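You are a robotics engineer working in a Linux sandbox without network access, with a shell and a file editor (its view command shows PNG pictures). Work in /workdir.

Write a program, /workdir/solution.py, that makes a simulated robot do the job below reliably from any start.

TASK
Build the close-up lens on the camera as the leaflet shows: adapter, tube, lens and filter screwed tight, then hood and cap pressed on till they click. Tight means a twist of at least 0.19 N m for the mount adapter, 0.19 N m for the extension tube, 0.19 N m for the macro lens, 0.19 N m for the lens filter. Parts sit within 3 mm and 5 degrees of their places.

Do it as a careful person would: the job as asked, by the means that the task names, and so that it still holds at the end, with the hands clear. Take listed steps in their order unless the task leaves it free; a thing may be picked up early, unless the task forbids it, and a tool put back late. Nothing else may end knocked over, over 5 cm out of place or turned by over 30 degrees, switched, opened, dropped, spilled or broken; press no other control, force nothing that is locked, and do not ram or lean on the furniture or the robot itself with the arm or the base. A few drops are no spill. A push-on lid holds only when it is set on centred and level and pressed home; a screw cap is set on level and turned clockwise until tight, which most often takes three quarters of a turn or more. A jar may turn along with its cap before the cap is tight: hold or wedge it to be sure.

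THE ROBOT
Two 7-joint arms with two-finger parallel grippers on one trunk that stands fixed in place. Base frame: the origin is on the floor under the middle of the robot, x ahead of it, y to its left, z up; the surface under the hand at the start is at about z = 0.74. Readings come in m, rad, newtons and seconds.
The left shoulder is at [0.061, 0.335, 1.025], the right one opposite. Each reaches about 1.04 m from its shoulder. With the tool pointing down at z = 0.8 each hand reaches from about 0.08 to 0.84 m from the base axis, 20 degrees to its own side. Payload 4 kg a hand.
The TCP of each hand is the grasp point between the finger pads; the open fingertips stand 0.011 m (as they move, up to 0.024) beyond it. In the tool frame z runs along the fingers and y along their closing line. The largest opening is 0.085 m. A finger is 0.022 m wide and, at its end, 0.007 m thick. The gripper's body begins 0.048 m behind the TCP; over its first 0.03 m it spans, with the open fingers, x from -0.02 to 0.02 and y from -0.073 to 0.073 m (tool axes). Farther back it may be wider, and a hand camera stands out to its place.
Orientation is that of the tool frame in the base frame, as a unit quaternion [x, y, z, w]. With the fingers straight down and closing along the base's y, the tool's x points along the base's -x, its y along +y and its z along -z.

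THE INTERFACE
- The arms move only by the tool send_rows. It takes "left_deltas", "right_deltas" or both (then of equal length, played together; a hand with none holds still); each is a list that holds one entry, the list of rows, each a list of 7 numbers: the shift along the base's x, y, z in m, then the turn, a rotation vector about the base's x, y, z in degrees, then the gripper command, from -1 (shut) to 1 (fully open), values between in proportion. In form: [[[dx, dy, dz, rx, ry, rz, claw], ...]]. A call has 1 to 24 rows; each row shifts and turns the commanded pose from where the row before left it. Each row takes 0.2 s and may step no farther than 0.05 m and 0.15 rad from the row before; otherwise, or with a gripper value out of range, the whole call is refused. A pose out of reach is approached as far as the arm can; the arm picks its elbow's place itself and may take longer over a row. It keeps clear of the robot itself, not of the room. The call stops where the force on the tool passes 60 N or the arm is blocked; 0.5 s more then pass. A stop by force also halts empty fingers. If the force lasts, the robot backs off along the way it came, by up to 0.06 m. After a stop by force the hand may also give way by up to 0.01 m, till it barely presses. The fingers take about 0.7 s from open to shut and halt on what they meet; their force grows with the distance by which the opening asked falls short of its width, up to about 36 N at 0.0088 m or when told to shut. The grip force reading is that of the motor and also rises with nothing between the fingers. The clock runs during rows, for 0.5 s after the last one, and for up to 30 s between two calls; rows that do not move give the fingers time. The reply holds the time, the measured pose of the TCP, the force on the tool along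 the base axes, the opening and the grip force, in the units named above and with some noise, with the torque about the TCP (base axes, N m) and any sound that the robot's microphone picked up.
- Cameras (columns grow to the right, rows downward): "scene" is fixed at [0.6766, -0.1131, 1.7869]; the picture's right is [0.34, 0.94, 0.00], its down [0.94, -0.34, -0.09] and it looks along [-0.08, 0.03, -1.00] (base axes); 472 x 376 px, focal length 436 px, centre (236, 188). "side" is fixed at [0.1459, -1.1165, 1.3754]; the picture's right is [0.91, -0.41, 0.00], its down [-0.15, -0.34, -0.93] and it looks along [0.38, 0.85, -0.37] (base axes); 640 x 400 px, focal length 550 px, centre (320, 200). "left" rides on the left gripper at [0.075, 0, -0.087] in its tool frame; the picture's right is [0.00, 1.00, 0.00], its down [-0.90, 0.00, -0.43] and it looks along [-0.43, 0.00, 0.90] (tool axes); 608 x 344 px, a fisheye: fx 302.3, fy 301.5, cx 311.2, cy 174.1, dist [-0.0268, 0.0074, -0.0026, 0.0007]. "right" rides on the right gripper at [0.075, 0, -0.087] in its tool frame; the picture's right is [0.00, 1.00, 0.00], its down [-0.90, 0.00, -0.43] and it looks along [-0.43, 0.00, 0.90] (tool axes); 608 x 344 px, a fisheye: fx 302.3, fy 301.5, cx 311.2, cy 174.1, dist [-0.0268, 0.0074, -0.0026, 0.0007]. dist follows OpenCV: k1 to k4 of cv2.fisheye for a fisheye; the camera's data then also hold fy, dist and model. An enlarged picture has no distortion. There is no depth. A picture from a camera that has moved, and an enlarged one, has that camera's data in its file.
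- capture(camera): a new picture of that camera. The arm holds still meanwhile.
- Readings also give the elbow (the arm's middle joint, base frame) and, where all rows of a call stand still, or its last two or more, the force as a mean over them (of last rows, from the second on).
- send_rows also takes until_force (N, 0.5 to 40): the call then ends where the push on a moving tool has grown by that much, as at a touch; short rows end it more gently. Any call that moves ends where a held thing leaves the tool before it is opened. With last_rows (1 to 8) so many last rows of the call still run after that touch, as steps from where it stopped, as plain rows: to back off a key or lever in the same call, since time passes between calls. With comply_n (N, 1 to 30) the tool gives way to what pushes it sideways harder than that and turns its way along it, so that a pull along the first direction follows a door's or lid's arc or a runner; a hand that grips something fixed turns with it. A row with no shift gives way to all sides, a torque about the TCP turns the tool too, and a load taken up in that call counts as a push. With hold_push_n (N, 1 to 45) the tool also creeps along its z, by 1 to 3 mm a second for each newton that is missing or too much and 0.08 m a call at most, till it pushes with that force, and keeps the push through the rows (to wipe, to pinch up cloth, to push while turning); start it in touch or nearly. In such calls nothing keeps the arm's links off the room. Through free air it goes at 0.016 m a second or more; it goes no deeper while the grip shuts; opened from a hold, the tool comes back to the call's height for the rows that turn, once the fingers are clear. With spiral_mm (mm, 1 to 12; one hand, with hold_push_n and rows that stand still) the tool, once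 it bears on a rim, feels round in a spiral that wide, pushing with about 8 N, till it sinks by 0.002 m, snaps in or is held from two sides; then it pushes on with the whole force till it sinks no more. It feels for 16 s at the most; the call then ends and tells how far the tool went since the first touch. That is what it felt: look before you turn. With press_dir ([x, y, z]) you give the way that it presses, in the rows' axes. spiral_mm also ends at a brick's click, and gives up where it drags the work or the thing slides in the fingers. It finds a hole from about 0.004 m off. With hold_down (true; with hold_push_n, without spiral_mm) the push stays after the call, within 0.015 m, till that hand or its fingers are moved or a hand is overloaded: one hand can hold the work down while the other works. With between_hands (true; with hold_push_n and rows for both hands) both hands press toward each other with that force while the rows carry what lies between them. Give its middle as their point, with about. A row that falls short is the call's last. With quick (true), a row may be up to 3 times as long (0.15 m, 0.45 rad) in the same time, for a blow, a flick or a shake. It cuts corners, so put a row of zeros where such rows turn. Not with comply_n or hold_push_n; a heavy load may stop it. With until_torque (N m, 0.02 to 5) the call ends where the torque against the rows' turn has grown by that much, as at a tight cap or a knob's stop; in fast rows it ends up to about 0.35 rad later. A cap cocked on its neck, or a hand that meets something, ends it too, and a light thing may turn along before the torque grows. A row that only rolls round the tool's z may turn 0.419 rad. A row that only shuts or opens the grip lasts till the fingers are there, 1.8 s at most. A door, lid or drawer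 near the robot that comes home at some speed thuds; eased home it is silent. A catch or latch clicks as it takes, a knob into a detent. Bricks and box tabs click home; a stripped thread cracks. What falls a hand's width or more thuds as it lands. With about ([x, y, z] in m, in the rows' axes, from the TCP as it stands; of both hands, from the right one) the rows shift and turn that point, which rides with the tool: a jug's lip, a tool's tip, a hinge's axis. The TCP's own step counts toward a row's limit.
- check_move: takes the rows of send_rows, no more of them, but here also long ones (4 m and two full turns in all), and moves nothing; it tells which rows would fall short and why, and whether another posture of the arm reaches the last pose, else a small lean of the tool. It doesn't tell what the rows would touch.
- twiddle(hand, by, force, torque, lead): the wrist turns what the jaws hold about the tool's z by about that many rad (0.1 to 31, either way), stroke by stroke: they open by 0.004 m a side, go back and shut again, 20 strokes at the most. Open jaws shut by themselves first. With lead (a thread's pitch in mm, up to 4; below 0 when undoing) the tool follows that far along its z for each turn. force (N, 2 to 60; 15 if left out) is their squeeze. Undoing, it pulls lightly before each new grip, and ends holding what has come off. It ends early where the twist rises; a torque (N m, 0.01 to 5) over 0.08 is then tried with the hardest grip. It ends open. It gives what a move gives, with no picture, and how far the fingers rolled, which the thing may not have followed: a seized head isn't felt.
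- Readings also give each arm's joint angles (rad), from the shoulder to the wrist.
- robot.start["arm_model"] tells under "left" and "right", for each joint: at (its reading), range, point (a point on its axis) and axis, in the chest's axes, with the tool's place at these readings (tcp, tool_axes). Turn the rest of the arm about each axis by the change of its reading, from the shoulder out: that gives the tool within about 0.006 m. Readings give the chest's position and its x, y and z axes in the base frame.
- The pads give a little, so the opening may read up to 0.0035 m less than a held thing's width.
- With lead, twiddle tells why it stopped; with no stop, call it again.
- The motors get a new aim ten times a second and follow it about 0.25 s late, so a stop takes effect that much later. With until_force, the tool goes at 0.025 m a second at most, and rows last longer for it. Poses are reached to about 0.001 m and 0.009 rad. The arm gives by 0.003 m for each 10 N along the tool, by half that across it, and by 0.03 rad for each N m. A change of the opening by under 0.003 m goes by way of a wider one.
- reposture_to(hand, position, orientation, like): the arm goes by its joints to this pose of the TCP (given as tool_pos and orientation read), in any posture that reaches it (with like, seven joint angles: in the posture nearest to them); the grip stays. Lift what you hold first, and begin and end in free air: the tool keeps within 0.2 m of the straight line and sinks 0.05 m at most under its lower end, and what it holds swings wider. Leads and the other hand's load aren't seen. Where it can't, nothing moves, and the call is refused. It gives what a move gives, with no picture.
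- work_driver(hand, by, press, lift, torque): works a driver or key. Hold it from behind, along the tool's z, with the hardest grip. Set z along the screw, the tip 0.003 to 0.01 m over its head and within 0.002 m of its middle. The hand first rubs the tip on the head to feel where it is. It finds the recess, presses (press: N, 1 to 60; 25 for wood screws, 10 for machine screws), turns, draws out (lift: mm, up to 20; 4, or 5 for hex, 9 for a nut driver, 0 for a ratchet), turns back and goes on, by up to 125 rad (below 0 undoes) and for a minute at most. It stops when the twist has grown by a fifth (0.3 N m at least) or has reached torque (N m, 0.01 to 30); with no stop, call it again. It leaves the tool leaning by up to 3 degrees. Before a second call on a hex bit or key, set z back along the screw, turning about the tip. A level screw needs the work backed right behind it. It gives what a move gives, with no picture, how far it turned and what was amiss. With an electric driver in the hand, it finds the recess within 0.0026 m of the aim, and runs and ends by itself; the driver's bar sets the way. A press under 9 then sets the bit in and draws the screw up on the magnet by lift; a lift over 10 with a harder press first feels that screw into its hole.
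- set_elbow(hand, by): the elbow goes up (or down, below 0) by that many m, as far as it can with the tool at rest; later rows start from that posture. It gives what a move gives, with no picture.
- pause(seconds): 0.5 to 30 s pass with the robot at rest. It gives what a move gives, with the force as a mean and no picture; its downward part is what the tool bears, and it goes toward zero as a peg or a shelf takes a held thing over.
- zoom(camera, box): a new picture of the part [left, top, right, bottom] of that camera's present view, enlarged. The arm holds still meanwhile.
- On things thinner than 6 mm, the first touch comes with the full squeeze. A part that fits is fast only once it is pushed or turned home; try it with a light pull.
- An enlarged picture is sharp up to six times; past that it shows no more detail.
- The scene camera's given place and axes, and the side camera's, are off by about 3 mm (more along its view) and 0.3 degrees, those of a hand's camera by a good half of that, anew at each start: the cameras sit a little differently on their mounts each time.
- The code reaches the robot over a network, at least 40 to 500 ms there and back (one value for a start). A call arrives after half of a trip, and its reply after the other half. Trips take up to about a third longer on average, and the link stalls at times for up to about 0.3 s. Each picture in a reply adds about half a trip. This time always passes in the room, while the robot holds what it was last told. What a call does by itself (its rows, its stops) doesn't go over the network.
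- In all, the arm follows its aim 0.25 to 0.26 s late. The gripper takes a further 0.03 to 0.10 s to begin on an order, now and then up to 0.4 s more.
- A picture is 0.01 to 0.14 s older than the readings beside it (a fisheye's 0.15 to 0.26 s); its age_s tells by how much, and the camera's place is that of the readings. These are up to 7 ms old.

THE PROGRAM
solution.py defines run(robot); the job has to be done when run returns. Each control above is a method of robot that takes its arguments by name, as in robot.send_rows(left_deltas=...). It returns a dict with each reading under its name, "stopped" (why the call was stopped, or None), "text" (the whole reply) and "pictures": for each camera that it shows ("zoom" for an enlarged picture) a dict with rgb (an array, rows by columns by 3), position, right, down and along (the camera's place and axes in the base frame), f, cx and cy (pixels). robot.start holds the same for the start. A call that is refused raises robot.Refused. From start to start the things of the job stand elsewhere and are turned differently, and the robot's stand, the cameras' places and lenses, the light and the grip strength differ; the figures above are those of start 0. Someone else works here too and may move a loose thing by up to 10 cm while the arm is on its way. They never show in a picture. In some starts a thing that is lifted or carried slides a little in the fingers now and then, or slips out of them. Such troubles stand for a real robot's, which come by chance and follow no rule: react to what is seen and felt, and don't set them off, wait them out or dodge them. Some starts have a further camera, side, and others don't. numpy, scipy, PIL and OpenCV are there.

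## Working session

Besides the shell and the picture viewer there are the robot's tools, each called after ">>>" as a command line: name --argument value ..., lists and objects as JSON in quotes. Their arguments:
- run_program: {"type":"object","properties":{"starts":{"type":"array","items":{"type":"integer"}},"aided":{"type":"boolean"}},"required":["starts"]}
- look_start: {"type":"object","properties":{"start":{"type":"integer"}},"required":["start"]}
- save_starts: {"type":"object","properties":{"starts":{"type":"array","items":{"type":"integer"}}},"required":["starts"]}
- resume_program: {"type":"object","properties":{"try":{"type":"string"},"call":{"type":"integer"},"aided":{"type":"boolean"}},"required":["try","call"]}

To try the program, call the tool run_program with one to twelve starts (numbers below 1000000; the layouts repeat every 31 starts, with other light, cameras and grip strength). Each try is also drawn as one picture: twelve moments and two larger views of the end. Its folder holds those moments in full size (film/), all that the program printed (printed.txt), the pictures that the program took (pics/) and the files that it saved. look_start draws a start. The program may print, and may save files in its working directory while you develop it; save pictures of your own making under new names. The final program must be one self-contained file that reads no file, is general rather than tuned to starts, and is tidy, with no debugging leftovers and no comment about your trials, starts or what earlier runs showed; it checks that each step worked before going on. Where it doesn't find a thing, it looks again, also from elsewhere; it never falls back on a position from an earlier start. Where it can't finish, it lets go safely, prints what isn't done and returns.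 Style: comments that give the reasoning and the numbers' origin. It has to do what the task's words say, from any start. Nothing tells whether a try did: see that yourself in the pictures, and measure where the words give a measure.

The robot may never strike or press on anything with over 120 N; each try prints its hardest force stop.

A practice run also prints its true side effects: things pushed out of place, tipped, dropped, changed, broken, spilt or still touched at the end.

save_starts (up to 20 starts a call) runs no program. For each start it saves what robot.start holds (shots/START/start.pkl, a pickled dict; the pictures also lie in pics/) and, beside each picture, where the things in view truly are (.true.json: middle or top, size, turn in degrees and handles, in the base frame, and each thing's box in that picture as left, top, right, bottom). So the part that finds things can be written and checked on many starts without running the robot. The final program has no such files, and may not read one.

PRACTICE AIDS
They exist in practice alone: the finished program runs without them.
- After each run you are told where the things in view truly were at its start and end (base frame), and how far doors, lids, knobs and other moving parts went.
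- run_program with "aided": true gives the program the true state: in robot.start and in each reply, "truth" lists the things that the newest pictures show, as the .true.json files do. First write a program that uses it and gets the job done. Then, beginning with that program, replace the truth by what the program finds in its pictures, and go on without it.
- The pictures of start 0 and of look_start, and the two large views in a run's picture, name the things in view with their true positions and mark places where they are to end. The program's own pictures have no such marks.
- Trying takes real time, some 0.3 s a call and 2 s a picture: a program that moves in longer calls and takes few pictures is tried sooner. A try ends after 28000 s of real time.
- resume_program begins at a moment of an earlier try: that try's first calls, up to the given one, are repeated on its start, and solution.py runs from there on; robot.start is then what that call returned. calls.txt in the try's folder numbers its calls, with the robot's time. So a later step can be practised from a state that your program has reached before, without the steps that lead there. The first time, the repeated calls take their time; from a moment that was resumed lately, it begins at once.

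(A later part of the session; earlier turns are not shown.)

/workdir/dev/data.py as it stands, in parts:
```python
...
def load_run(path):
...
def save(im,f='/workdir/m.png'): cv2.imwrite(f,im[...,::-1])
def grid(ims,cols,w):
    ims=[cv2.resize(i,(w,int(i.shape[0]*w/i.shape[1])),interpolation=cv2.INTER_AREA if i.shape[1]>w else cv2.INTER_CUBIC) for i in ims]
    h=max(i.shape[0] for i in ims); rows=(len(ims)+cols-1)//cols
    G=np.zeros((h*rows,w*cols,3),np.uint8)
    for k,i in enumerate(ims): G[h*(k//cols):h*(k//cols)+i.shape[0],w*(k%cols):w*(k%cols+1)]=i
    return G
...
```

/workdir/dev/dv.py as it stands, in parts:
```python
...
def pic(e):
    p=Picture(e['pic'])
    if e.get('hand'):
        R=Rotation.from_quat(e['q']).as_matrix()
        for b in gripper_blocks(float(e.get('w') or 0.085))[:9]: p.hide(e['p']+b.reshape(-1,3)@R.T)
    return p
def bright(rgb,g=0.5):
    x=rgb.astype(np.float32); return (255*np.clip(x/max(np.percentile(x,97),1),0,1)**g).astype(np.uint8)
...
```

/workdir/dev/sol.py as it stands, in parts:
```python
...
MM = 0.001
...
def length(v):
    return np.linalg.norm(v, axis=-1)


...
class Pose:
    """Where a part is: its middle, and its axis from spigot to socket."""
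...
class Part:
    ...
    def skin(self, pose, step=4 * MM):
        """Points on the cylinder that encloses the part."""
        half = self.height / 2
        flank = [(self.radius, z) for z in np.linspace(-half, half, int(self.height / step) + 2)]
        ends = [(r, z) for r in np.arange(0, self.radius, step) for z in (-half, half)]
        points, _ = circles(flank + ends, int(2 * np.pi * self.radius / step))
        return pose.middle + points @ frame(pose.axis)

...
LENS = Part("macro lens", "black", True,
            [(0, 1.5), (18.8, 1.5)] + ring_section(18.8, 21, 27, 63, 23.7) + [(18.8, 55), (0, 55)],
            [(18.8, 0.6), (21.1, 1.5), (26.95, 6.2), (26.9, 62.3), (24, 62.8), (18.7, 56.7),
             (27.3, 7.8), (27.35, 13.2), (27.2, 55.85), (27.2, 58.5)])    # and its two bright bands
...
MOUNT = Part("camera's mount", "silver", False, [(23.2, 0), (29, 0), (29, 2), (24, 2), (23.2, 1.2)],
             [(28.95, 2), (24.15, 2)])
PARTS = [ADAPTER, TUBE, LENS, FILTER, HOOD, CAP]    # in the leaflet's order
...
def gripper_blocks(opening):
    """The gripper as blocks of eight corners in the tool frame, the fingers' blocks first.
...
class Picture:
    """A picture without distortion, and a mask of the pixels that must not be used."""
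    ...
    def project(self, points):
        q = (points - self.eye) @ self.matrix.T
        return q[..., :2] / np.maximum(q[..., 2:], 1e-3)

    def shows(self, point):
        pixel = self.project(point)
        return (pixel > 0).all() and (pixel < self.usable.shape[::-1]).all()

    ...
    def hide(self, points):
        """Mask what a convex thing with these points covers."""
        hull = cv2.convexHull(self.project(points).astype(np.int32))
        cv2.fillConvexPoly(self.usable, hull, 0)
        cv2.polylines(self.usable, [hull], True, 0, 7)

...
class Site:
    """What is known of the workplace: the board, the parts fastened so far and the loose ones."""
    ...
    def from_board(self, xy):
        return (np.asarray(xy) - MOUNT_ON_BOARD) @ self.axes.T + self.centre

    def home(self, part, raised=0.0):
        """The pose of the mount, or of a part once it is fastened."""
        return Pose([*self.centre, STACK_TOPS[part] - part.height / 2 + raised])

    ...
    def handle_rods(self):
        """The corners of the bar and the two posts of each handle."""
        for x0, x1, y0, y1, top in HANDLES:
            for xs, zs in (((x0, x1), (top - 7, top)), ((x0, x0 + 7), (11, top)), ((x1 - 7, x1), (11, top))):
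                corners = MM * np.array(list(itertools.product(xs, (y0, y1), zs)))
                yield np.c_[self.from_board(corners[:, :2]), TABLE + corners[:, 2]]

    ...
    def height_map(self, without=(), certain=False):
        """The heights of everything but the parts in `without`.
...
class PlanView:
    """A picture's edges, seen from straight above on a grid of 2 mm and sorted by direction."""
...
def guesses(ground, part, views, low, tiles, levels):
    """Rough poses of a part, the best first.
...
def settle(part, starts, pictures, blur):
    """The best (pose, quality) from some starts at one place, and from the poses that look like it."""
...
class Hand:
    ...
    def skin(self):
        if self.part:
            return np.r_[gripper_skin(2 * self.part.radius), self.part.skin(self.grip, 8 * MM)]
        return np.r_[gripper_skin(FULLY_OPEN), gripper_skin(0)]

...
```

```bash
cd /workdir; python3 dev/audit.py 019 | cut -c1-260; grep -v go_to runs/019_start150/log.txt | grep -v " \. [lr] " | awk '/> locate  lens/{f=1} f || /search/ || /^ *[0-9.]+ {8,}[a-z]+ \(/' | cut -c1-220 | head -150
```

```text
runs/019_start124 adap 18.4 0.12,0.39,0.40 n3 | tube 18.4 0.27,0.32 n2 | lens 18.4 0.02,0.34,0.33,0.31 n4 | filt 18.2 0.19,0.33,0.37 n3
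    heard: [('940.9', 'snap', ''), ('1030.9', 'snap', 'hold')]
    press: ['F [-1.7  0.9 12.2]'] [' (647.3 -68.4 934.4 tilt 0.2 az 10', ' (647.4 -67.7 932.4 tilt 1.3 az 16'] [' JOB END 2 [a']
    setbacks: []
runs/019_start127 adap 18.4 0.02,0.32,0.33,0.36 n4 | tube 18.4 0.21,0.21,0.27,0.32 n6 | lens 18.4 0.14,0.20,0.33,0.33 n4 | filt 18.2 0.11,0.25,0.31,0.36 n4
    heard: [('998.0', 'snap', ''), ('1098.0', 'snap', '')]
    press: ['F [-0.3 -0.4 10.4]'] [' (695.1 -118.7 934.8 tilt 0.1 az -', ' (695.1 -118.9 935.5 tilt 0.3 az -'] [' JOB END 2 [a']
    setbacks: []
runs/019_start128 
    heard: []
    press: [] [' (691.3 -162.5 759.6 tilt 0.2 az -'] [' JOB END 0 []']
    setbacks: [('128.7', ' 128.7  ! pick_up Hopeless("the mount adapter is threaded on')]
runs/019_start132 
    heard: []
    press: [] [' (645.8 -213.2 760.9 tilt 0.4 az -'] [' JOB END 0 []']
    setbacks: [('132.0', ' 132.0  ! pick_up Hopeless("the mount adapter is threaded on')]
runs/019_start133 adap 18.3 0.31 n1 | tube 18.6 0.25,0.36 n2 | lens 18.6 0.24,0.31 n2 | filt 18.6 0.17,0.29,0.31 n3
    heard: [('1027.3', 'snap', ''), ('1130.2', 'snap', 'hold')]
    press: ['F [-1.4 -2.5 12.1]'] [' (594.2 -120.5 935.1 tilt 0.3 az -', ' (594.4 -120.6 934.1 tilt 0.5 az -'] [' JOB END 2 [a']
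    setbacks: [('741.1', "('the lens filter is no longer where it was')")]
runs/019_start137 adap 18.6 0.13,0.35,0.36,0.34 n5 | tube 18.6 0.18,0.30,0.38 n3 | lens 18.4 0.16,0.30,0.33 n3 | filt 18.4 0.15,0.24,0.33,0.29 n5
    heard: [('1008.2', 'snap', ''), ('1157.1', 'snap', 'hold')]
    press: ['F [-2.3 -1.7 11.8]'] [' (595.3 -18.1 935.1 tilt 0.3 az 17', ' (595.1 -18.4 933.7 tilt 0.7 az -3'] [' JOB END 2 [a']
    setbacks: [('1060.2', "('the hood cap slipped out of the right hand')")]
runs/019_start141 adap 18.4 0.19,0.31,0.34 n3 | tube 18.4 0.32 n1 | lens 18.4 0.17,0.16,0.32,0.36 n5 | filt 18.4 0.28,0.34 n2
    heard: [('938.9', 'snap', ''), ('993.4', 'thud', ''), ('1052.5', 'thud', ''), ('1160.7', 'snap', 'hold')]
    press: ['F [-2.5 -0.4 11.1]'] [' (644.6 -20.6 934.5 tilt 0.5 az -1', ' (644.5 -20.9 933.2 tilt 0.4 az 15'] [' JOB END 2 [a']
    setbacks: [('993.4', "('the hood cap slipped out of the right hand')"), ('1052.5', "('the hood cap slipped out of the right hand')")]
runs/019_start143 adap 18.7 0.14,0.27,0.29,0.34 n4 | tube 18.7 0.23,0.28,0.28,0.34 n5 | lens 18.0 0.16,0.34,0.36 n3 | filt 18.7 0.23,0.24,0.31,0.33 n5
    heard: [('1077.8', 'snap', ''), ('1182.1', 'snap', 'hold')]
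    press: ['F [-1.2 -0.1 10.9]'] [' (595.7 81.1 934.9 tilt 0.4 az 95)', ' (596.3 80.9 933.1 tilt 0.5 az 27)'] [' JOB END 2 [a']
    setbacks: []
runs/019_start146 adap 18.4 0.26,0.56 n2 | tube 18.3 0.22,0.36 n2 | lens 18.6 0.24,0.30 n2 | filt 18.6 0.20,0.32,0.34 n3
    heard: [('1106.5', 'snap', ''), ('1205.1', 'snap', 'hold')]
    press: ['F [-1.6  1.6 12.2]'] [' (594.6 -120.7 935.0 tilt 0.2 az 2', ' (594.2 -120.4 933.9 tilt 0.1 az -'] [' JOB END 2 [a']
    setbacks: [('133.7', "('the right hand met something')"), ('630.1', "('the macro lens slipped out of the right hand')")]
runs/019_start150 adap 18.7 0.10,0.22,0.27,0.38 n4 | tube 18.7 0.11,0.24,0.31,0.35 n4
    heard: []
    press: [] [' (645.9 130.4 824.9 tilt 0.2 az 43', ' (645.7 130.7 821.6 tilt 0.1 az -1'] [' JOB END 0 [a']
    setbacks: [('935.1', " 935.1  ! locate Hopeless('the macro lens is nowhere to be s")]
runs/019_start153 adap 18.6 0.13,0.26,0.31,0.32 n4 | tube 18.6 0.20,0.26,0.40,0.50 n5 | lens 18.4 0.01,0.31,0.32,0.35 n11 | filt 18.4 0.12,0.22,0.30,0.36 n4
    heard: [('1022.4', 'snap', ''), ('1117.2', 'snap', 'hold')]
    press: ['F [-0.2  0.8 10.1]'] [' (645.3 29.7 934.9 tilt 0.1 az -22', ' (645.1 29.4 933.1 tilt 0.2 az -14'] [' JOB END 2 [a']
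    setbacks: []
  87.4    = search  [adapter..6] [pic9..12] [ 0.349 -0.291] [0.849 0.549] 0.0005 -> {cap:((636.6 -41.3 759.1 tilt 0.7 az 100) 0.7181), filter:((511.1 279.5 752.3 tilt 16.2 az -179) 0.6742), tube:((782.2 338.7 763.3 tilt 
  87.4          cap (636.6 -41.3 759.1 tilt 0.7 az 100) 0.72 
  87.4          filter (511.1 279.5 752.3 tilt 16.2 az -179) 0.67 
  87.4          tube (782.2 338.7 763.3 tilt 26.2 az -0) 0.76 
  87.4          lens (638.9 163.5 821.9 tilt 86.3 az 91) 0.34 
  87.4          hood (550.2 162.6 766.0 tilt 0.2 az -57) 0.68 
  87.4          adapter (522.6 -126.1 758.6 tilt 27.9 az -180) 0.73 
 129.8     = search  [tube, lens, hood] [pic21, pic22] [0.592 0.117] [0.686 0.211] 0.00035 -> {tube:((649.9 128.9 818.6 tilt 153.9 az 173) 0.3181)}  6s
 129.8           tube (649.9 128.9 818.6 tilt 153.9 az 173) 0.32 
 150.8    = search  [adapter] [pic23, pic24] [ 0.476 -0.173] [ 0.57  -0.079] 0.00035 -> {adapter:((522.9 -126.0 758.6 tilt 27.7 az -180) 0.8303)}  
 150.8          adapter (522.9 -126.0 758.6 tilt 27.7 az -180) 0.83 
 203.4    = search  [adapter] [pic30, pic31] [0.599 0.083] [0.693 0.177] 0.00035 -> {adapter:((646.5 129.6 804.0 tilt 0.1 az 24) 0.8867)}  3s
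 203.4          adapter (646.5 129.6 804.0 tilt 0.1 az 24) 0.89 
 345.4     = search  [adapter] [pic34, pic35] [0.599 0.083] [0.693 0.177] 0.00035 -> {adapter:((645.8 130.0 800.7 tilt 0.1 az 16) 0.8534)}  3s
 345.4           adapter (645.8 130.0 800.7 tilt 0.1 az 16) 0.85 
 358.6    = search  [tube, lens, hood] [pic36, pic37] [0.735 0.292] [0.829 0.386] 0.00035 -> {tube:((782.0 338.2 764.5 tilt 26.2 az 0) 0.7394)}  6s
 358.6          tube (782.0 338.2 764.5 tilt 26.2 az 0) 0.74 
 409.7    = search  [tube, lens, hood] [pic43, pic44] [0.598 0.083] [0.692 0.177] 0.00035 -> {tube:((645.8 130.4 824.9 tilt 0.3 az 29) 0.7442)}  7s
 409.7          tube (645.8 130.4 824.9 tilt 0.3 az 29) 0.74 
 555.9     = search  [tube, lens, hood] [pic47, pic48] [0.599 0.083] [0.693 0.177] 0.00035 -> {tube:((645.7 130.6 821.7 tilt 0.2 az -166) 0.7569)}  4s
 555.9           tube (645.7 130.6 821.7 tilt 0.2 az -166) 0.76 
 555.9  > locate  lens
 555.9   > survey  []
 586.9    = search  [lens..4] [pic49..12] [ 0.35  -0.289] [0.85  0.551] 0.0005 -> {cap:((636.5 -41.4 759.1 tilt 1.2 az 91) 0.7295), filter:((510.2 279.4 751.5 tilt 16.0 az -178) 0.6777), lens:((553.3 159.6 780.0 tilt 171
 586.9          cap (636.5 -41.4 759.1 tilt 1.2 az 91) 0.73 
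 586.9          filter (510.2 279.4 751.5 tilt 16.0 az -178) 0.68 
 586.9          lens (553.3 159.6 780.0 tilt 171.8 az 115) 0.46 
 586.9          hood (550.2 162.3 765.9 tilt 0.2 az -6) 0.69 
 586.9   > inspect  lens (553.3 159.6 780.0 tilt 171.8 az 115)
 612.8    = search  [lens, hood] [pic61, pic62] [0.506 0.113] [0.6   0.207] 0.00035 -> {hood:((549.9 162.2 766.8 tilt 0.5 az 175) 0.8001)}  3s
 612.8          hood (549.9 162.2 766.8 tilt 0.5 az 175) 0.80 
 612.8    = settle lens [(553.3 159.6 780.0 tilt 171.8 az 115)] [pic61, pic62] 0.00035 -> ((547.5 157.7 784.3 tilt 168.0 az 56) 0.3127)  
 612.8   > survey  [(lens, array([0.553, 0.16 , 0.78 ]))]
 641.2    = search  [lens..4] [pic63..12] [ 0.35  -0.289] [0.85  0.551] 0.0005 -> {cap:((636.5 -41.7 758.8 tilt 5.4 az -153) 0.7328), filter:((510.0 279.2 751.6 tilt 15.8 az -179) 0.6821), hood:((549.9 162.3 765.2 tilt 0
 641.2          cap (636.5 -41.7 758.8 tilt 5.4 az -153) 0.73 
 641.2          filter (510.0 279.2 751.6 tilt 15.8 az -179) 0.68 
 641.2          hood (549.9 162.3 765.2 tilt 0.2 az 15) 0.66 
 641.2   > survey  [(lens, array([0.553, 0.16 , 0.78 ]))]
 678.7    = search  [lens..4] [pic75..12] [ 0.35  -0.289] [0.85  0.551] 0.0005 -> {cap:((636.5 -41.4 759.3 tilt 3.2 az -153) 0.6883), filter:((509.9 279.7 750.7 tilt 15.7 az -178) 0.6757), hood:((550.1 162.3 764.9 tilt 0
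 678.7          cap (636.5 -41.4 759.3 tilt 3.2 az -153) 0.69 
 678.7          filter (509.9 279.7 750.7 tilt 15.7 az -178) 0.68 
 678.7          hood (550.1 162.3 764.9 tilt 0.2 az -161) 0.64 
 678.7   > inspect  lens (645.7 130.7 868.1 tilt 0.0 az 0)
 705.9    = search  [lens, hood] [pic87, pic88] [0.599 0.084] [0.693 0.178] 0.00035 -> {hood:((646.3 129.5 865.2 tilt 66.0 az -91) 0.353)}  4s
 705.9          hood (646.3 129.5 865.2 tilt 66.0 az -91) 0.35 
 705.9    = settle lens [(645.7 130.7 868.1 tilt 0.0 az 0)] [pic87, pic88] 0.00035 -> ((645.3 132.2 816.3 tilt 178.2 az -99) 0.4482)  
 705.9   > survey  [(lens, array([0.646, 0.131, 0.868]))]
 743.2    = search  [lens..4] [pic89..16] [ 0.25  -0.489] [0.9   0.751] 0.0005 -> {cap:((636.4 -41.1 758.8 tilt 0.2 az 134) 0.7683), filter:((510.1 279.6 751.7 tilt 15.6 az 180) 0.7091), hood:((550.1 162.5 765.8 tilt 0.1
 743.2          cap (636.4 -41.1 758.8 tilt 0.2 az 134) 0.77 
 743.2          filter (510.1 279.6 751.7 tilt 15.6 az 180) 0.71 
 743.2          hood (550.1 162.5 765.8 tilt 0.1 az -43) 0.67 
 743.2   > survey  [(lens, array([0.646, 0.131, 0.868]))]
 794.5    = search  [lens..4] [pic105..16] [ 0.25  -0.489] [0.9   0.751] 0.0005 -> {cap:((636.4 -41.8 758.4 tilt 2.2 az 32) 0.7089), filter:((509.9 279.7 751.2 tilt 15.4 az -179) 0.7186), lens:((899.0 -99.2 766.4 tilt 78
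 794.5          cap (636.4 -41.8 758.4 tilt 2.2 az 32) 0.71 
 794.5          filter (509.9 279.7 751.2 tilt 15.4 az -179) 0.72 
 794.5          lens (899.0 -99.2 766.4 tilt 78.5 az -179) 0.34 
 794.5          hood (550.0 162.5 765.8 tilt 0.6 az -4) 0.61 
 794.5   > inspect  lens (899.0 -99.2 766.4 tilt 78.5 az -179)
 827.5    = search  [lens, hood] [pic121, pic122] [ 0.852 -0.146] [ 0.946 -0.052] 0.00035 -> {hood:((871.1 -75.2 767.2 tilt 77.6 az 4) 0.3158)}  4s
 827.5          hood (871.1 -75.2 767.2 tilt 77.6 az 4) 0.32 
 827.5    = settle lens [(899.0 -99.2 766.4 tilt 78.5 az -179)] [pic121, pic122] 0.00035 -> ((895.3 -98.7 765.6 tilt 76.9 az 174) 0.1769)  
 827.5   > survey  [(lens, array([0.646, 0.131, 0.868])), (lens, array([ 0.899, -0.099,  0.766]))]
 868.1    = search  [lens..4] [pic123..16] [ 0.25  -0.489] [0.9   0.751] 0.0005 -> {cap:((636.7 -41.7 757.3 tilt 0.7 az 179) 0.7507), filter:((509.9 279.4 751.5 tilt 15.7 az -179) 0.6896), lens:((549.4 159.5 781.5 tilt 1
 868.1          cap (636.7 -41.7 757.3 tilt 0.7 az 179) 0.75 
 868.1          filter (509.9 279.4 751.5 tilt 15.7 az -179) 0.69 
 868.1          lens (549.4 159.5 781.5 tilt 172.7 az 68) 0.49 
 868.1          hood (549.9 162.2 765.5 tilt 0.6 az 103) 0.63 
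 868.1   > inspect  lens (549.4 159.5 781.5 tilt 172.7 az 68)
 899.0    = search  [lens, hood] [pic139, pic140] [0.502 0.113] [0.596 0.207] 0.00035 -> {hood:((549.9 162.1 766.6 tilt 0.4 az -174) 0.8334)}  5s
 899.0          hood (549.9 162.1 766.6 tilt 0.4 az -174) 0.83 
 899.0    = settle lens [(549.4 159.5 781.5 tilt 172.7 az 68)] [pic139, pic140] 0.00035 -> ((547.2 157.6 784.2 tilt 167.9 az 57) 0.3047)  
 899.0   > survey  [(lens, array([0.646, 0.131, 0.868])), (lens, array([ 0.899, -0.099,  0.766])), (lens, array([0.549, 0.16 , 0.781]))]
 935.1    = search  [lens..4] [pic141..16] [ 0.25  -0.489] [0.9   0.751] 0.0005 -> {cap:((636.4 -41.3 759.0 tilt 0.2 az 168) 0.7366), filter:((510.0 279.7 751.9 tilt 15.2 az 178) 0.699), hood:((549.9 162.7 766.5 tilt 0.2
 935.1          cap (636.4 -41.3 759.0 tilt 0.2 az 168) 0.74 
 935.1          filter (510.0 279.7 751.9 tilt 15.2 az 178) 0.70 
 935.1          hood (549.9 162.7 766.5 tilt 0.2 az -26) 0.68 
 935.1  ! locate Hopeless('the macro lens is nowhere to be seen')
Traceback (most recent call last):
  File "solution.py", line 1683, in _b
    try: _build(self)
         ~~~~~~^^^^^^
  File "solution.py", line 1582, in build
    self.keep_trying(lambda: self.step(part), lambda: part in self.site.built, 16)
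    ~~~~~~~~~~~~~~~~^^^^^^^^^^^^^^^^^^^^^^^^^^^^^^^^^^^^^^^^^^^^^^^^^^^^^^^^^^^^^^
  File "solution.py", line 1573, in keep_trying
    self.attempt(action)
    ~~~~~~~~~~~~^^^^^^^^
  File "solution.py", line 1565, in attempt
    step()
    ~~~~^^
  File "solution.py", line 1582, in <lambda>
    self.keep_trying(lambda: self.step(part), lambda: part in self.site.built, 16)
                             ~~~~~~~~~^^^^^^
  File "solution.py", line 1540, in step
    pose = self.locate(part)
  File "solution.py", line 1633, in g
    try: r = f(*a, **k)
             ~^^^^^^^^^
  File "solution.py", line 1256, in locate
    raise Hopeless(f"the {part.name} is nowhere to be seen")
<run_path>.Hopeless: the macro lens is nowhere to be seen
 935.1  JOB END 0 [adapter, tube]
 935.1  > finish 
```

```bash
cd /workdir && cat dev/dv.py dev/data.py | head -90; grep -n -B25 -A12 "met something" runs/019_start146/log.txt | sed -E 's/ j \[[^]]*\]//; s/M \[[^]]*\]//; s/stopped in.*asked/STOP/' | cut -c1-220 | head -70
```

```text
import sys,time; sys.path.insert(0,'/workdir/dev')
from data import *; from sol import *; import sol
np.set_printoptions(precision=3,suppress=True,linewidth=200)
Pose.__repr__=lambda s:'(%.1f %.1f %.1f tilt %.1f az %.0f)'%(*(s.middle*1000),s.tilt,np.degrees(np.arctan2(s.axis[1],s.axis[0])))
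BY={p.name:p for p in PARTS}
def pic(e):
    p=Picture(e['pic'])
    if e.get('hand'):
        R=Rotation.from_quat(e['q']).as_matrix()
        for b in gripper_blocks(float(e.get('w') or 0.085))[:9]: p.hide(e['p']+b.reshape(-1,3)@R.T)
    return p
def bright(rgb,g=0.5):
    x=rgb.astype(np.float32); return (255*np.clip(x/max(np.percentile(x,97),1),0,1)**g).astype(np.uint8)
def draw(part,pose,p,pixel=0.0002,size=400,txt=''):
    d=pose.middle-p.eye; A=frame(unit(d),np.linalg.inv(p.matrix)[:,0]); f=length(d)/pixel
    Hm=np.array([[f,0,size/2],[0,f,size/2],[0,0,1]])@A@np.linalg.inv(p.matrix)
    im=bright(np.clip(cv2.warpPerspective(p.rgb*(0.6+0.4*p.usable[...,None]),Hm,(size,size),flags=cv2.INTER_CUBIC),0,255))
    P,_=part.edges(pose,p.eye)
    for u,v in cv2.perspectiveTransform(p.project(P)[None],Hm)[0]: cv2.circle(im,(int(u*16),int(v*16)),16,(0,255,0),-1,cv2.LINE_AA,4)
    cv2.putText(im,txt,(3,14),0,.45,(255,0,255),1,cv2.LINE_AA)
    return im
BA=pickle.load(open('/workdir/dev/ba.pkl','rb'))
def cpic(path,e):
    k=(path,e['hand'])
    if k in BA['idx']:
        p=e['pic']; x=BA['x'][BA['idx'][k]:][:7]; A=np.array([p['right'],p['down'],p['along']])
        e=dict(e); e['pic']=dict(p,position=p['position']+(x[:3]+np.cross(x[3:6],[0,0,.13]))@A)
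    return pic(e)
import pickle,glob,cv2,numpy as np,json
def load_run(path):
    d=pickle.load(open(path,'rb'))
    for e in d['D']:
        p=e['pic']; p['rgb']=cv2.imdecode(p['rgb'],1)
        for k in('position','right','down','along','dist'):
            if k in p and p[k] is not None: p[k]=np.array(p[k],float)
        t=e['truth']; 
        if isinstance(t,dict): t=t['things']
        e['truth']={x['name']:x for x in t}
    return d
RUNS=sorted(glob.glob('/workdir/runs/01[01]_start*/data.pkl'),key=lambda s:int(s.split('start')[1].split('/')[0]))
def save(im,f='/workdir/m.png'): cv2.imwrite(f,im[...,::-1])
def grid(ims,cols,w):
    ims=[cv2.resize(i,(w,int(i.shape[0]*w/i.shape[1])),interpolation=cv2.INTER_AREA if i.shape[1]>w else cv2.INTER_CUBIC) for i in ims]
    h=max(i.shape[0] for i in ims); rows=(len(ims)+cols-1)//cols
    G=np.zeros((h*rows,w*cols,3),np.uint8)
    for k,i in enumerate(ims): G[h*(k//cols):h*(k//cols)+i.shape[0],w*(k%cols):w*(k%cols+1)]=i
    return G
R12={int(s.split('start')[1].split('/')[0]):s for s in glob.glob('/workdir/runs/012_start*/data.pkl')}
68-  83.5          lens (761.2 -130.7 777.4 tilt 70.1 az -4) 0.67 
69-  83.5          hood (652.8 4.4 765.9 tilt 0.2 az -119) 0.70 
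70-  83.5          adapter (448.7 -228.0 748.6 tilt 1.0 az -172) 0.69 
71-  83.5   > inspect  adapter (448.7 -228.0 748.6 tilt 1.0 az -172)
72-  83.5    > go_to  [90: St(right c0.0 p[ 449 -228  873] tilt0 roll73 o85)]
73- 116.8       . r 11  [ 447.3 -223.9  873. ] t0.4 F [-0.4  0.1  0.1]  w85.3 d [-1.4  4.1 -0.1] 
74- 116.8    = go_to -> St(right c0.0 p[ 449 -228  873] tilt0 roll73 o85)  
75- 116.8    > go_to  [90: St(right c0.1 p[ 449 -228  873] tilt0 roll253 o85)]
76- 122.7       . r 24  [ 449.9 -231.6  872.8] t0.4 F [-0.1 -0.1  0.5]  w85.3 d [ 1.2 -3.6 -0.3] 
77- 123.7       . r 2  [ 449.8 -231.8  872.6] t0.4 F [0.9 0.  0.6]  w85.3 d [-0.1 -0.2 -0.2] 
78- 123.7    = go_to -> St(right c0.1 p[ 449 -228  873] tilt0 roll253 o85)  
79- 123.7    = search  [adapter] [pic21, pic22] [ 0.402 -0.275] [ 0.496 -0.181] 0.00035 -> {adapter:((448.2 -228.2 750.0 tilt 1.0 az -153) 0.776)}  
80- 123.7          adapter (448.2 -228.2 750.0 tilt 1.0 az -153) 0.78 
81- 123.7    = settle adapter [(448.7 -228.0 748.6 tilt 1.0 az -172)] [pic21, pic22] 0.00035 -> ((448.3 -228.1 750.1 tilt 0.7 az -145) 0.7768)  
82- 123.7    = fit adapter (448.3 -228.1 750.1 tilt 0.7 az -145) [pic21, pic22] 0.0015 3 -> ((448.2 -228.2 750.0 tilt 1.3 az -160) 0.7355)  
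83- 123.7   = inspect -> (448.2 -228.2 750.0 tilt 1.3 az -160)  2s
84- 123.7  = locate -> (448.2 -228.2 750.0 tilt 1.3 az -160)  34s
85- 123.7  > pick_up  adapter (448.2 -228.2 750.0 tilt 1.3 az -160)
86- 123.7   = pickups  [left, right] adapter (448.2 -228.2 750.0 tilt 1.3 az -160)  [0.404 0.   ] [] -> [38: St(right c1.2 p[ 448 -228  767] tilt1 roll184 o74)]  
87- 123.7   > go_to  [38: St(right c1.2 p[ 448 -228  767] tilt1 roll184 o74)]
88- 130.1      . r 13  [ 448.8 -228.2  830.7] t1.2 F [ 0.4  0.1 -0.1]  w74.1 d [ 1.   0.3 -1.6] 
89- 130.1   = go_to -> St(right c1.2 p[ 448 -228  767] tilt1 roll184 o74)  
90- 130.1   > approach  St(right c1.2 p[ 448 -228  767] tilt1 roll184 o74) adapter (448.2 -228.2 750.0 tilt 1.3 az -160)
91- 130.1    = fit adapter (448.2 -228.2 750.0 tilt 1.3 az -160) [pic23] [0.002, 0.002, 0.0003] 1 -> ((448.2 -228.4 749.6 tilt 0.1 az 106) 0.922)  
92- 133.7      . r 9 {'until_force': 5} [ 449.  -227.9  773.7] t1.2 F [-1.  -1.7  1.9]  w74.1 d [1.2 0.6 6.7] stopped in row 8 (right hand): the force on the tool changed by as much as 
93: 133.7   ! approach Bump('the right hand met something')
94: 133.7  ! pick_up Bump('the right hand met something')
95- 133.7  > recover 
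96- 135.9     . r 5 {'until_force': 10} [ 449.2 -227.6  802.5] t1.2 F [-0.8 -0.4 -0.1]  w74.1 d [ 0.2  0.3 -1.2] 
97- 135.9  > survey 
98- 135.9   > go_to  [160: St(left c0.7 p[ 535  -61 1051] tilt7 roll130 o85)]
99- 139.8      . r 15  [ 349.9 -451.3 1081.1] t0.2 F [0.2 0.2 0. ]  w74.1 d [-0.1 -1.3  1.1] 
100- 144.0      . l 17  [ 537.3  -61.5 1050. ] t6.9 F [-1.1 -0.8  0.1]  w85.3 d [ 2.5 -0.5 -0.6] 
101- 144.0   = go_to -> St(left c0.7 p[ 535  -61 1051] tilt7 roll130 o85)  
102- 144.0   > go_to  [170: St(left c0.0 p[ 559   70 1051] tilt0 roll117 o85)]
103- 146.7      . l 7  [ 560.5   71.9 1050.2] t0.4 F [0.2 0.7 0.3]  w85.3 d [ 1.3  1.6 -0.8] 
104- 146.7   = go_to -> St(left c0.0 p[ 559   70 1051] tilt0 roll117 o85)  
105- 146.7   > go_to  [151: St(left c0.0 p[ 539  208 1051] tilt0 roll104 o85)]
106- 149.3      . l 7  [ 535.2  208.2 1053.7] t0.3 F [-0.6 -0.5  0. ]  w85.3 d [-4.2  0.3  2.7] 
```

```bash
cd /workdir && grep -A3 "adapter (" runs/019_start146/log.txt | grep "inspect ->\|  adapter (" | head -5 | cut -c1-150; python3 - <<'E'
import sys; sys.path.insert(0,'dev')
from dv import *
D=load_run('runs/019_start150/data.pkl')['D']
t=np.array([.803,-.107,.767]); ims=[]
for i,e in enumerate(D):
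    p=pic(e)
    if e['hand'] and p.shows(t) and i<105:
        u=p.project(t); im=bright(e['pic']['rgb']*(0.6+0.4*p.usable[...,None])).copy(); cv2.circle(im,tuple(u.astype(int)),70,(0,255,0),1); cv2.putText(im,str(i),(5,25),0,.8,(255,0,255),2); ims.append(im)
print(len(ims)); save(grid(ims[:12],4,450))
E
```

```text
  83.5          adapter (448.7 -228.0 748.6 tilt 1.0 az -172) 0.69 
  83.5   > inspect  adapter (448.7 -228.0 748.6 tilt 1.0 az -172)
 123.7          adapter (448.2 -228.2 750.0 tilt 1.0 az -153) 0.78 
 123.7   = inspect -> (448.2 -228.2 750.0 tilt 1.3 az -160)  2s
 123.7  > pick_up  adapter (448.2 -228.2 750.0 tilt 1.3 az -160)
12
```

View /workdir/m.png

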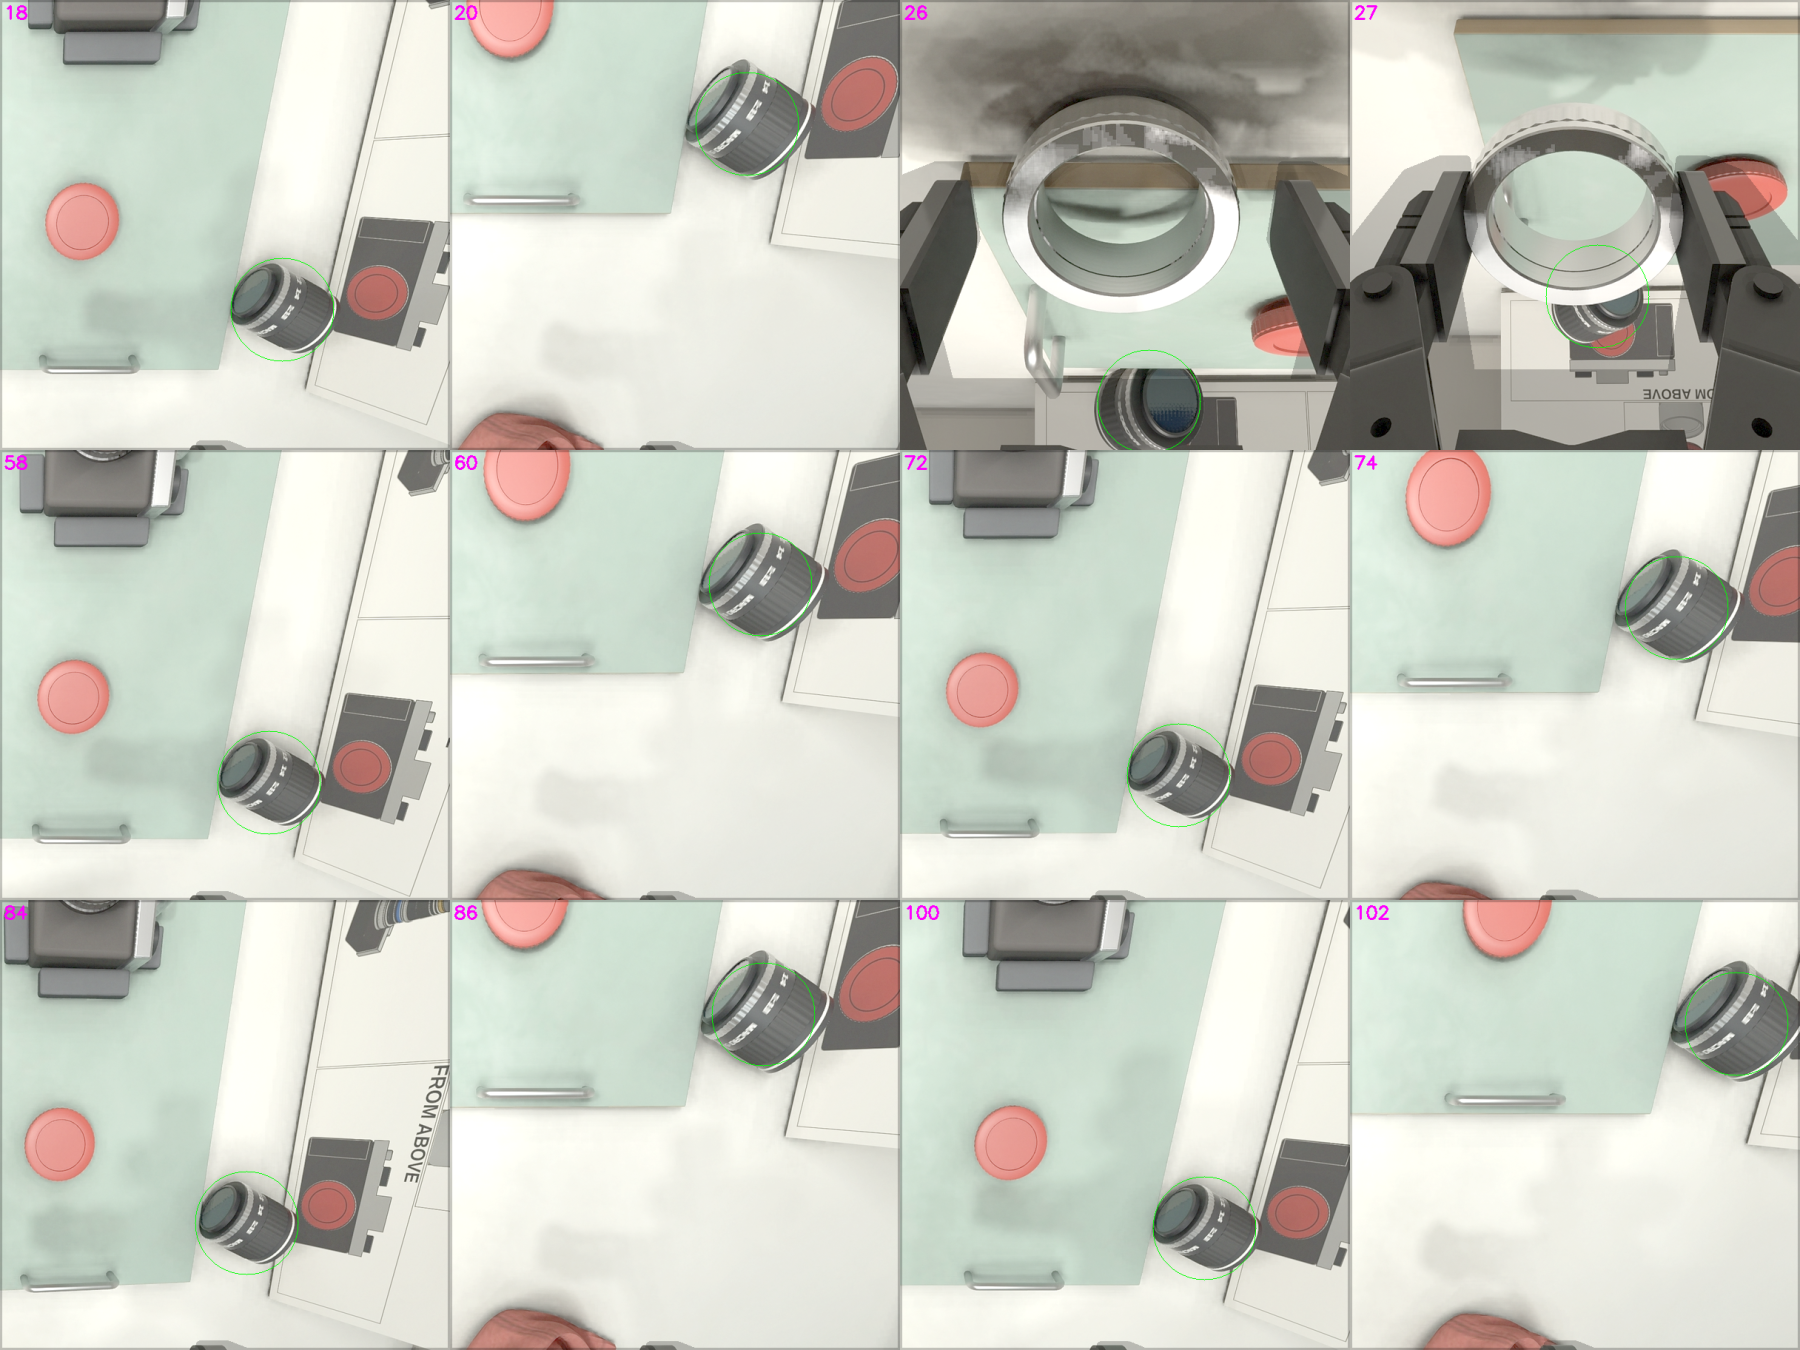

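```bash
cd /workdir && awk '$1>=135 && $1<=200' runs/019_start146/log.txt | grep "adapter (" | head -3 | cut -c1-150; cat > dev/t8.py <<'E'
import sys; sys.path.insert(0,'/workdir/dev')
from dv import *
def mk(e,site):
    p=Picture(e['pic'],Rotation.from_quat(e['q']).as_matrix()@e['err']); R=Rotation.from_quat(e['q']).as_matrix()
    for b in gripper_blocks(float(e['w']))[:9]: p.hide(e['p']+b.reshape(-1,3)@R.T)
    for part in [MOUNT]+site.built: p.hide(part.skin(site.home(part)))
    for rod in site.handle_rods(): p.hide(rod)
    return p
def mksite(e):
    s=Site(np.zeros(2),0.); s.centre,s.axes=e['centre'],e['axes']; s.built=PARTS[:e['built']]; return s
if __name__=='__main__':
    D=load_run('runs/019_start150/data.pkl')['D']
    t=np.array([.803,-.107,.767])
    for a in (9,49,63):
        site=mksite(D[a]); P=[mk(e,site) for e in D[a:a+12]]
        mid=site.from_board([0,0]); low,high=mid+np.array([(-0.3,-0.42),(0.2,0.42)])
        tiles=np.ceil((high-low)/(PlanView.TILE*PlanView.STEP)).astype(int)
        views=[PlanView(p,low,high) for p in P]; fixed=site.height_map(without=PARTS,certain=True)
        G=guesses(fixed,LENS,views,low,tiles,())
        print(a,len(G))
        for i,g in enumerate(G[:40]):
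            if i<12 or length(g.middle-t)<.03: print('  ',i,g,'NEAR' if length(g.middle-t)<.03 else '')
        print(settle(LENS,[Pose(t,[np.cos(np.radians(az)),np.sin(np.radians(az)),0]) for az in (-30,-20,-40)],P,.5*MM))
E
python3 dev/t8.py
```

```text
 161.5         adapter (408.8 -192.1 747.3 tilt 1.6 az -29) 0.67 
 161.5   > inspect  adapter (408.8 -192.1 747.3 tilt 1.6 az -29)
 197.8          adapter (409.1 -192.0 749.6 tilt 0.1 az 71) 0.73 
9 43
   0 (801.0 -106.6 767.4 tilt 90.0 az -23) NEAR
   1 (801.0 -106.6 767.4 tilt 90.0 az -23) NEAR
   2 (795.0 -104.6 778.4 tilt 90.0 az -23) NEAR
   3 (795.0 -104.6 778.4 tilt 90.0 az -23) NEAR
   4 (553.0 157.4 771.3 tilt 180.0 az 0) 
   5 (551.0 155.4 782.3 tilt 180.0 az 0) 
   6 (553.0 161.4 785.3 tilt 12.9 az -90) 
   7 (641.0 131.4 828.6 tilt 115.7 az -167) 
   8 (637.0 159.4 818.4 tilt 90.0 az 90) 
   9 (637.0 159.4 818.4 tilt 90.0 az 90) 
   10 (547.0 139.4 787.6 tilt 38.6 az 72) 
   11 (839.0 -124.6 771.9 tilt 77.1 az 158) 
   13 (797.0 -98.6 773.1 tilt 102.9 az -11) NEAR
   15 (797.0 -98.6 778.4 tilt 90.0 az -11) NEAR
   16 (797.0 -98.6 778.4 tilt 90.0 az -11) NEAR
   18 (801.0 -98.6 767.4 tilt 90.0 az -11) NEAR
((801.3 -107.0 767.4 tilt 89.5 az -26), np.float64(0.6284290803645568))
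49 26
   0 (801.7 -107.4 767.4 tilt 90.0 az -23) NEAR
   1 (801.7 -107.4 767.4 tilt 90.0 az -23) NEAR
   2 (551.7 162.6 771.3 tilt 180.0 az 0) 
   3 (795.7 -105.4 778.4 tilt 90.0 az -23) NEAR
   4 (795.7 -105.4 778.4 tilt 90.0 az -23) NEAR
   5 (553.7 160.6 785.3 tilt 12.9 az -90) 
   6 (553.7 158.6 782.3 tilt 180.0 az 0) 
   7 (539.7 154.6 787.6 tilt 38.6 az 0) 
   8 (539.7 152.6 780.9 tilt 141.4 az -162) 
   9 (837.7 -129.4 771.9 tilt 77.1 az 158) 
   10 (797.7 -97.4 773.1 tilt 102.9 az -11) NEAR
   11 (795.7 -97.4 782.9 tilt 77.1 az 169) NEAR
   12 (803.7 -97.4 767.4 tilt 90.0 az -11) NEAR
   14 (795.7 -97.4 778.4 tilt 90.0 az -11) NEAR
   23 (779.7 -97.4 779.4 tilt 154.3 az -30) NEAR
((801.9 -108.1 766.4 tilt 89.2 az -26), np.float64(0.6707846173416028))
63 35
   0 (799.7 -107.4 767.4 tilt 90.0 az -23) NEAR
   1 (799.7 -107.4 767.4 tilt 90.0 az -23) NEAR
   2 (551.7 160.6 776.0 tilt 167.1 az 135) 
   3 (551.7 154.6 787.0 tilt 167.1 az 135) 
   4 (793.7 -105.4 778.4 tilt 90.0 az -23) NEAR
   5 (793.7 -105.4 778.4 tilt 90.0 az -23) NEAR
   6 (553.7 160.6 785.3 tilt 12.9 az -45) 
   7 (555.7 140.6 787.6 tilt 38.6 az 90) 
   8 (839.7 -125.4 771.9 tilt 77.1 az 158) 
   9 (797.7 -97.4 773.1 tilt 102.9 az -11) NEAR
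   10 (539.7 152.6 787.6 tilt 38.6 az 18) 
   11 (849.7 -131.4 767.4 tilt 90.0 az 158) 
   12 (799.7 -97.4 778.4 tilt 90.0 az 158) NEAR
   13 (799.7 -97.4 778.4 tilt 90.0 az 158) NEAR
   15 (803.7 -97.4 771.9 tilt 77.1 az 169) NEAR
   24 (779.7 -93.4 776.6 tilt 38.6 az 162) NEAR
((801.6 -108.0 766.7 tilt 89.3 az -26), np.float64(0.678939201036498))
```

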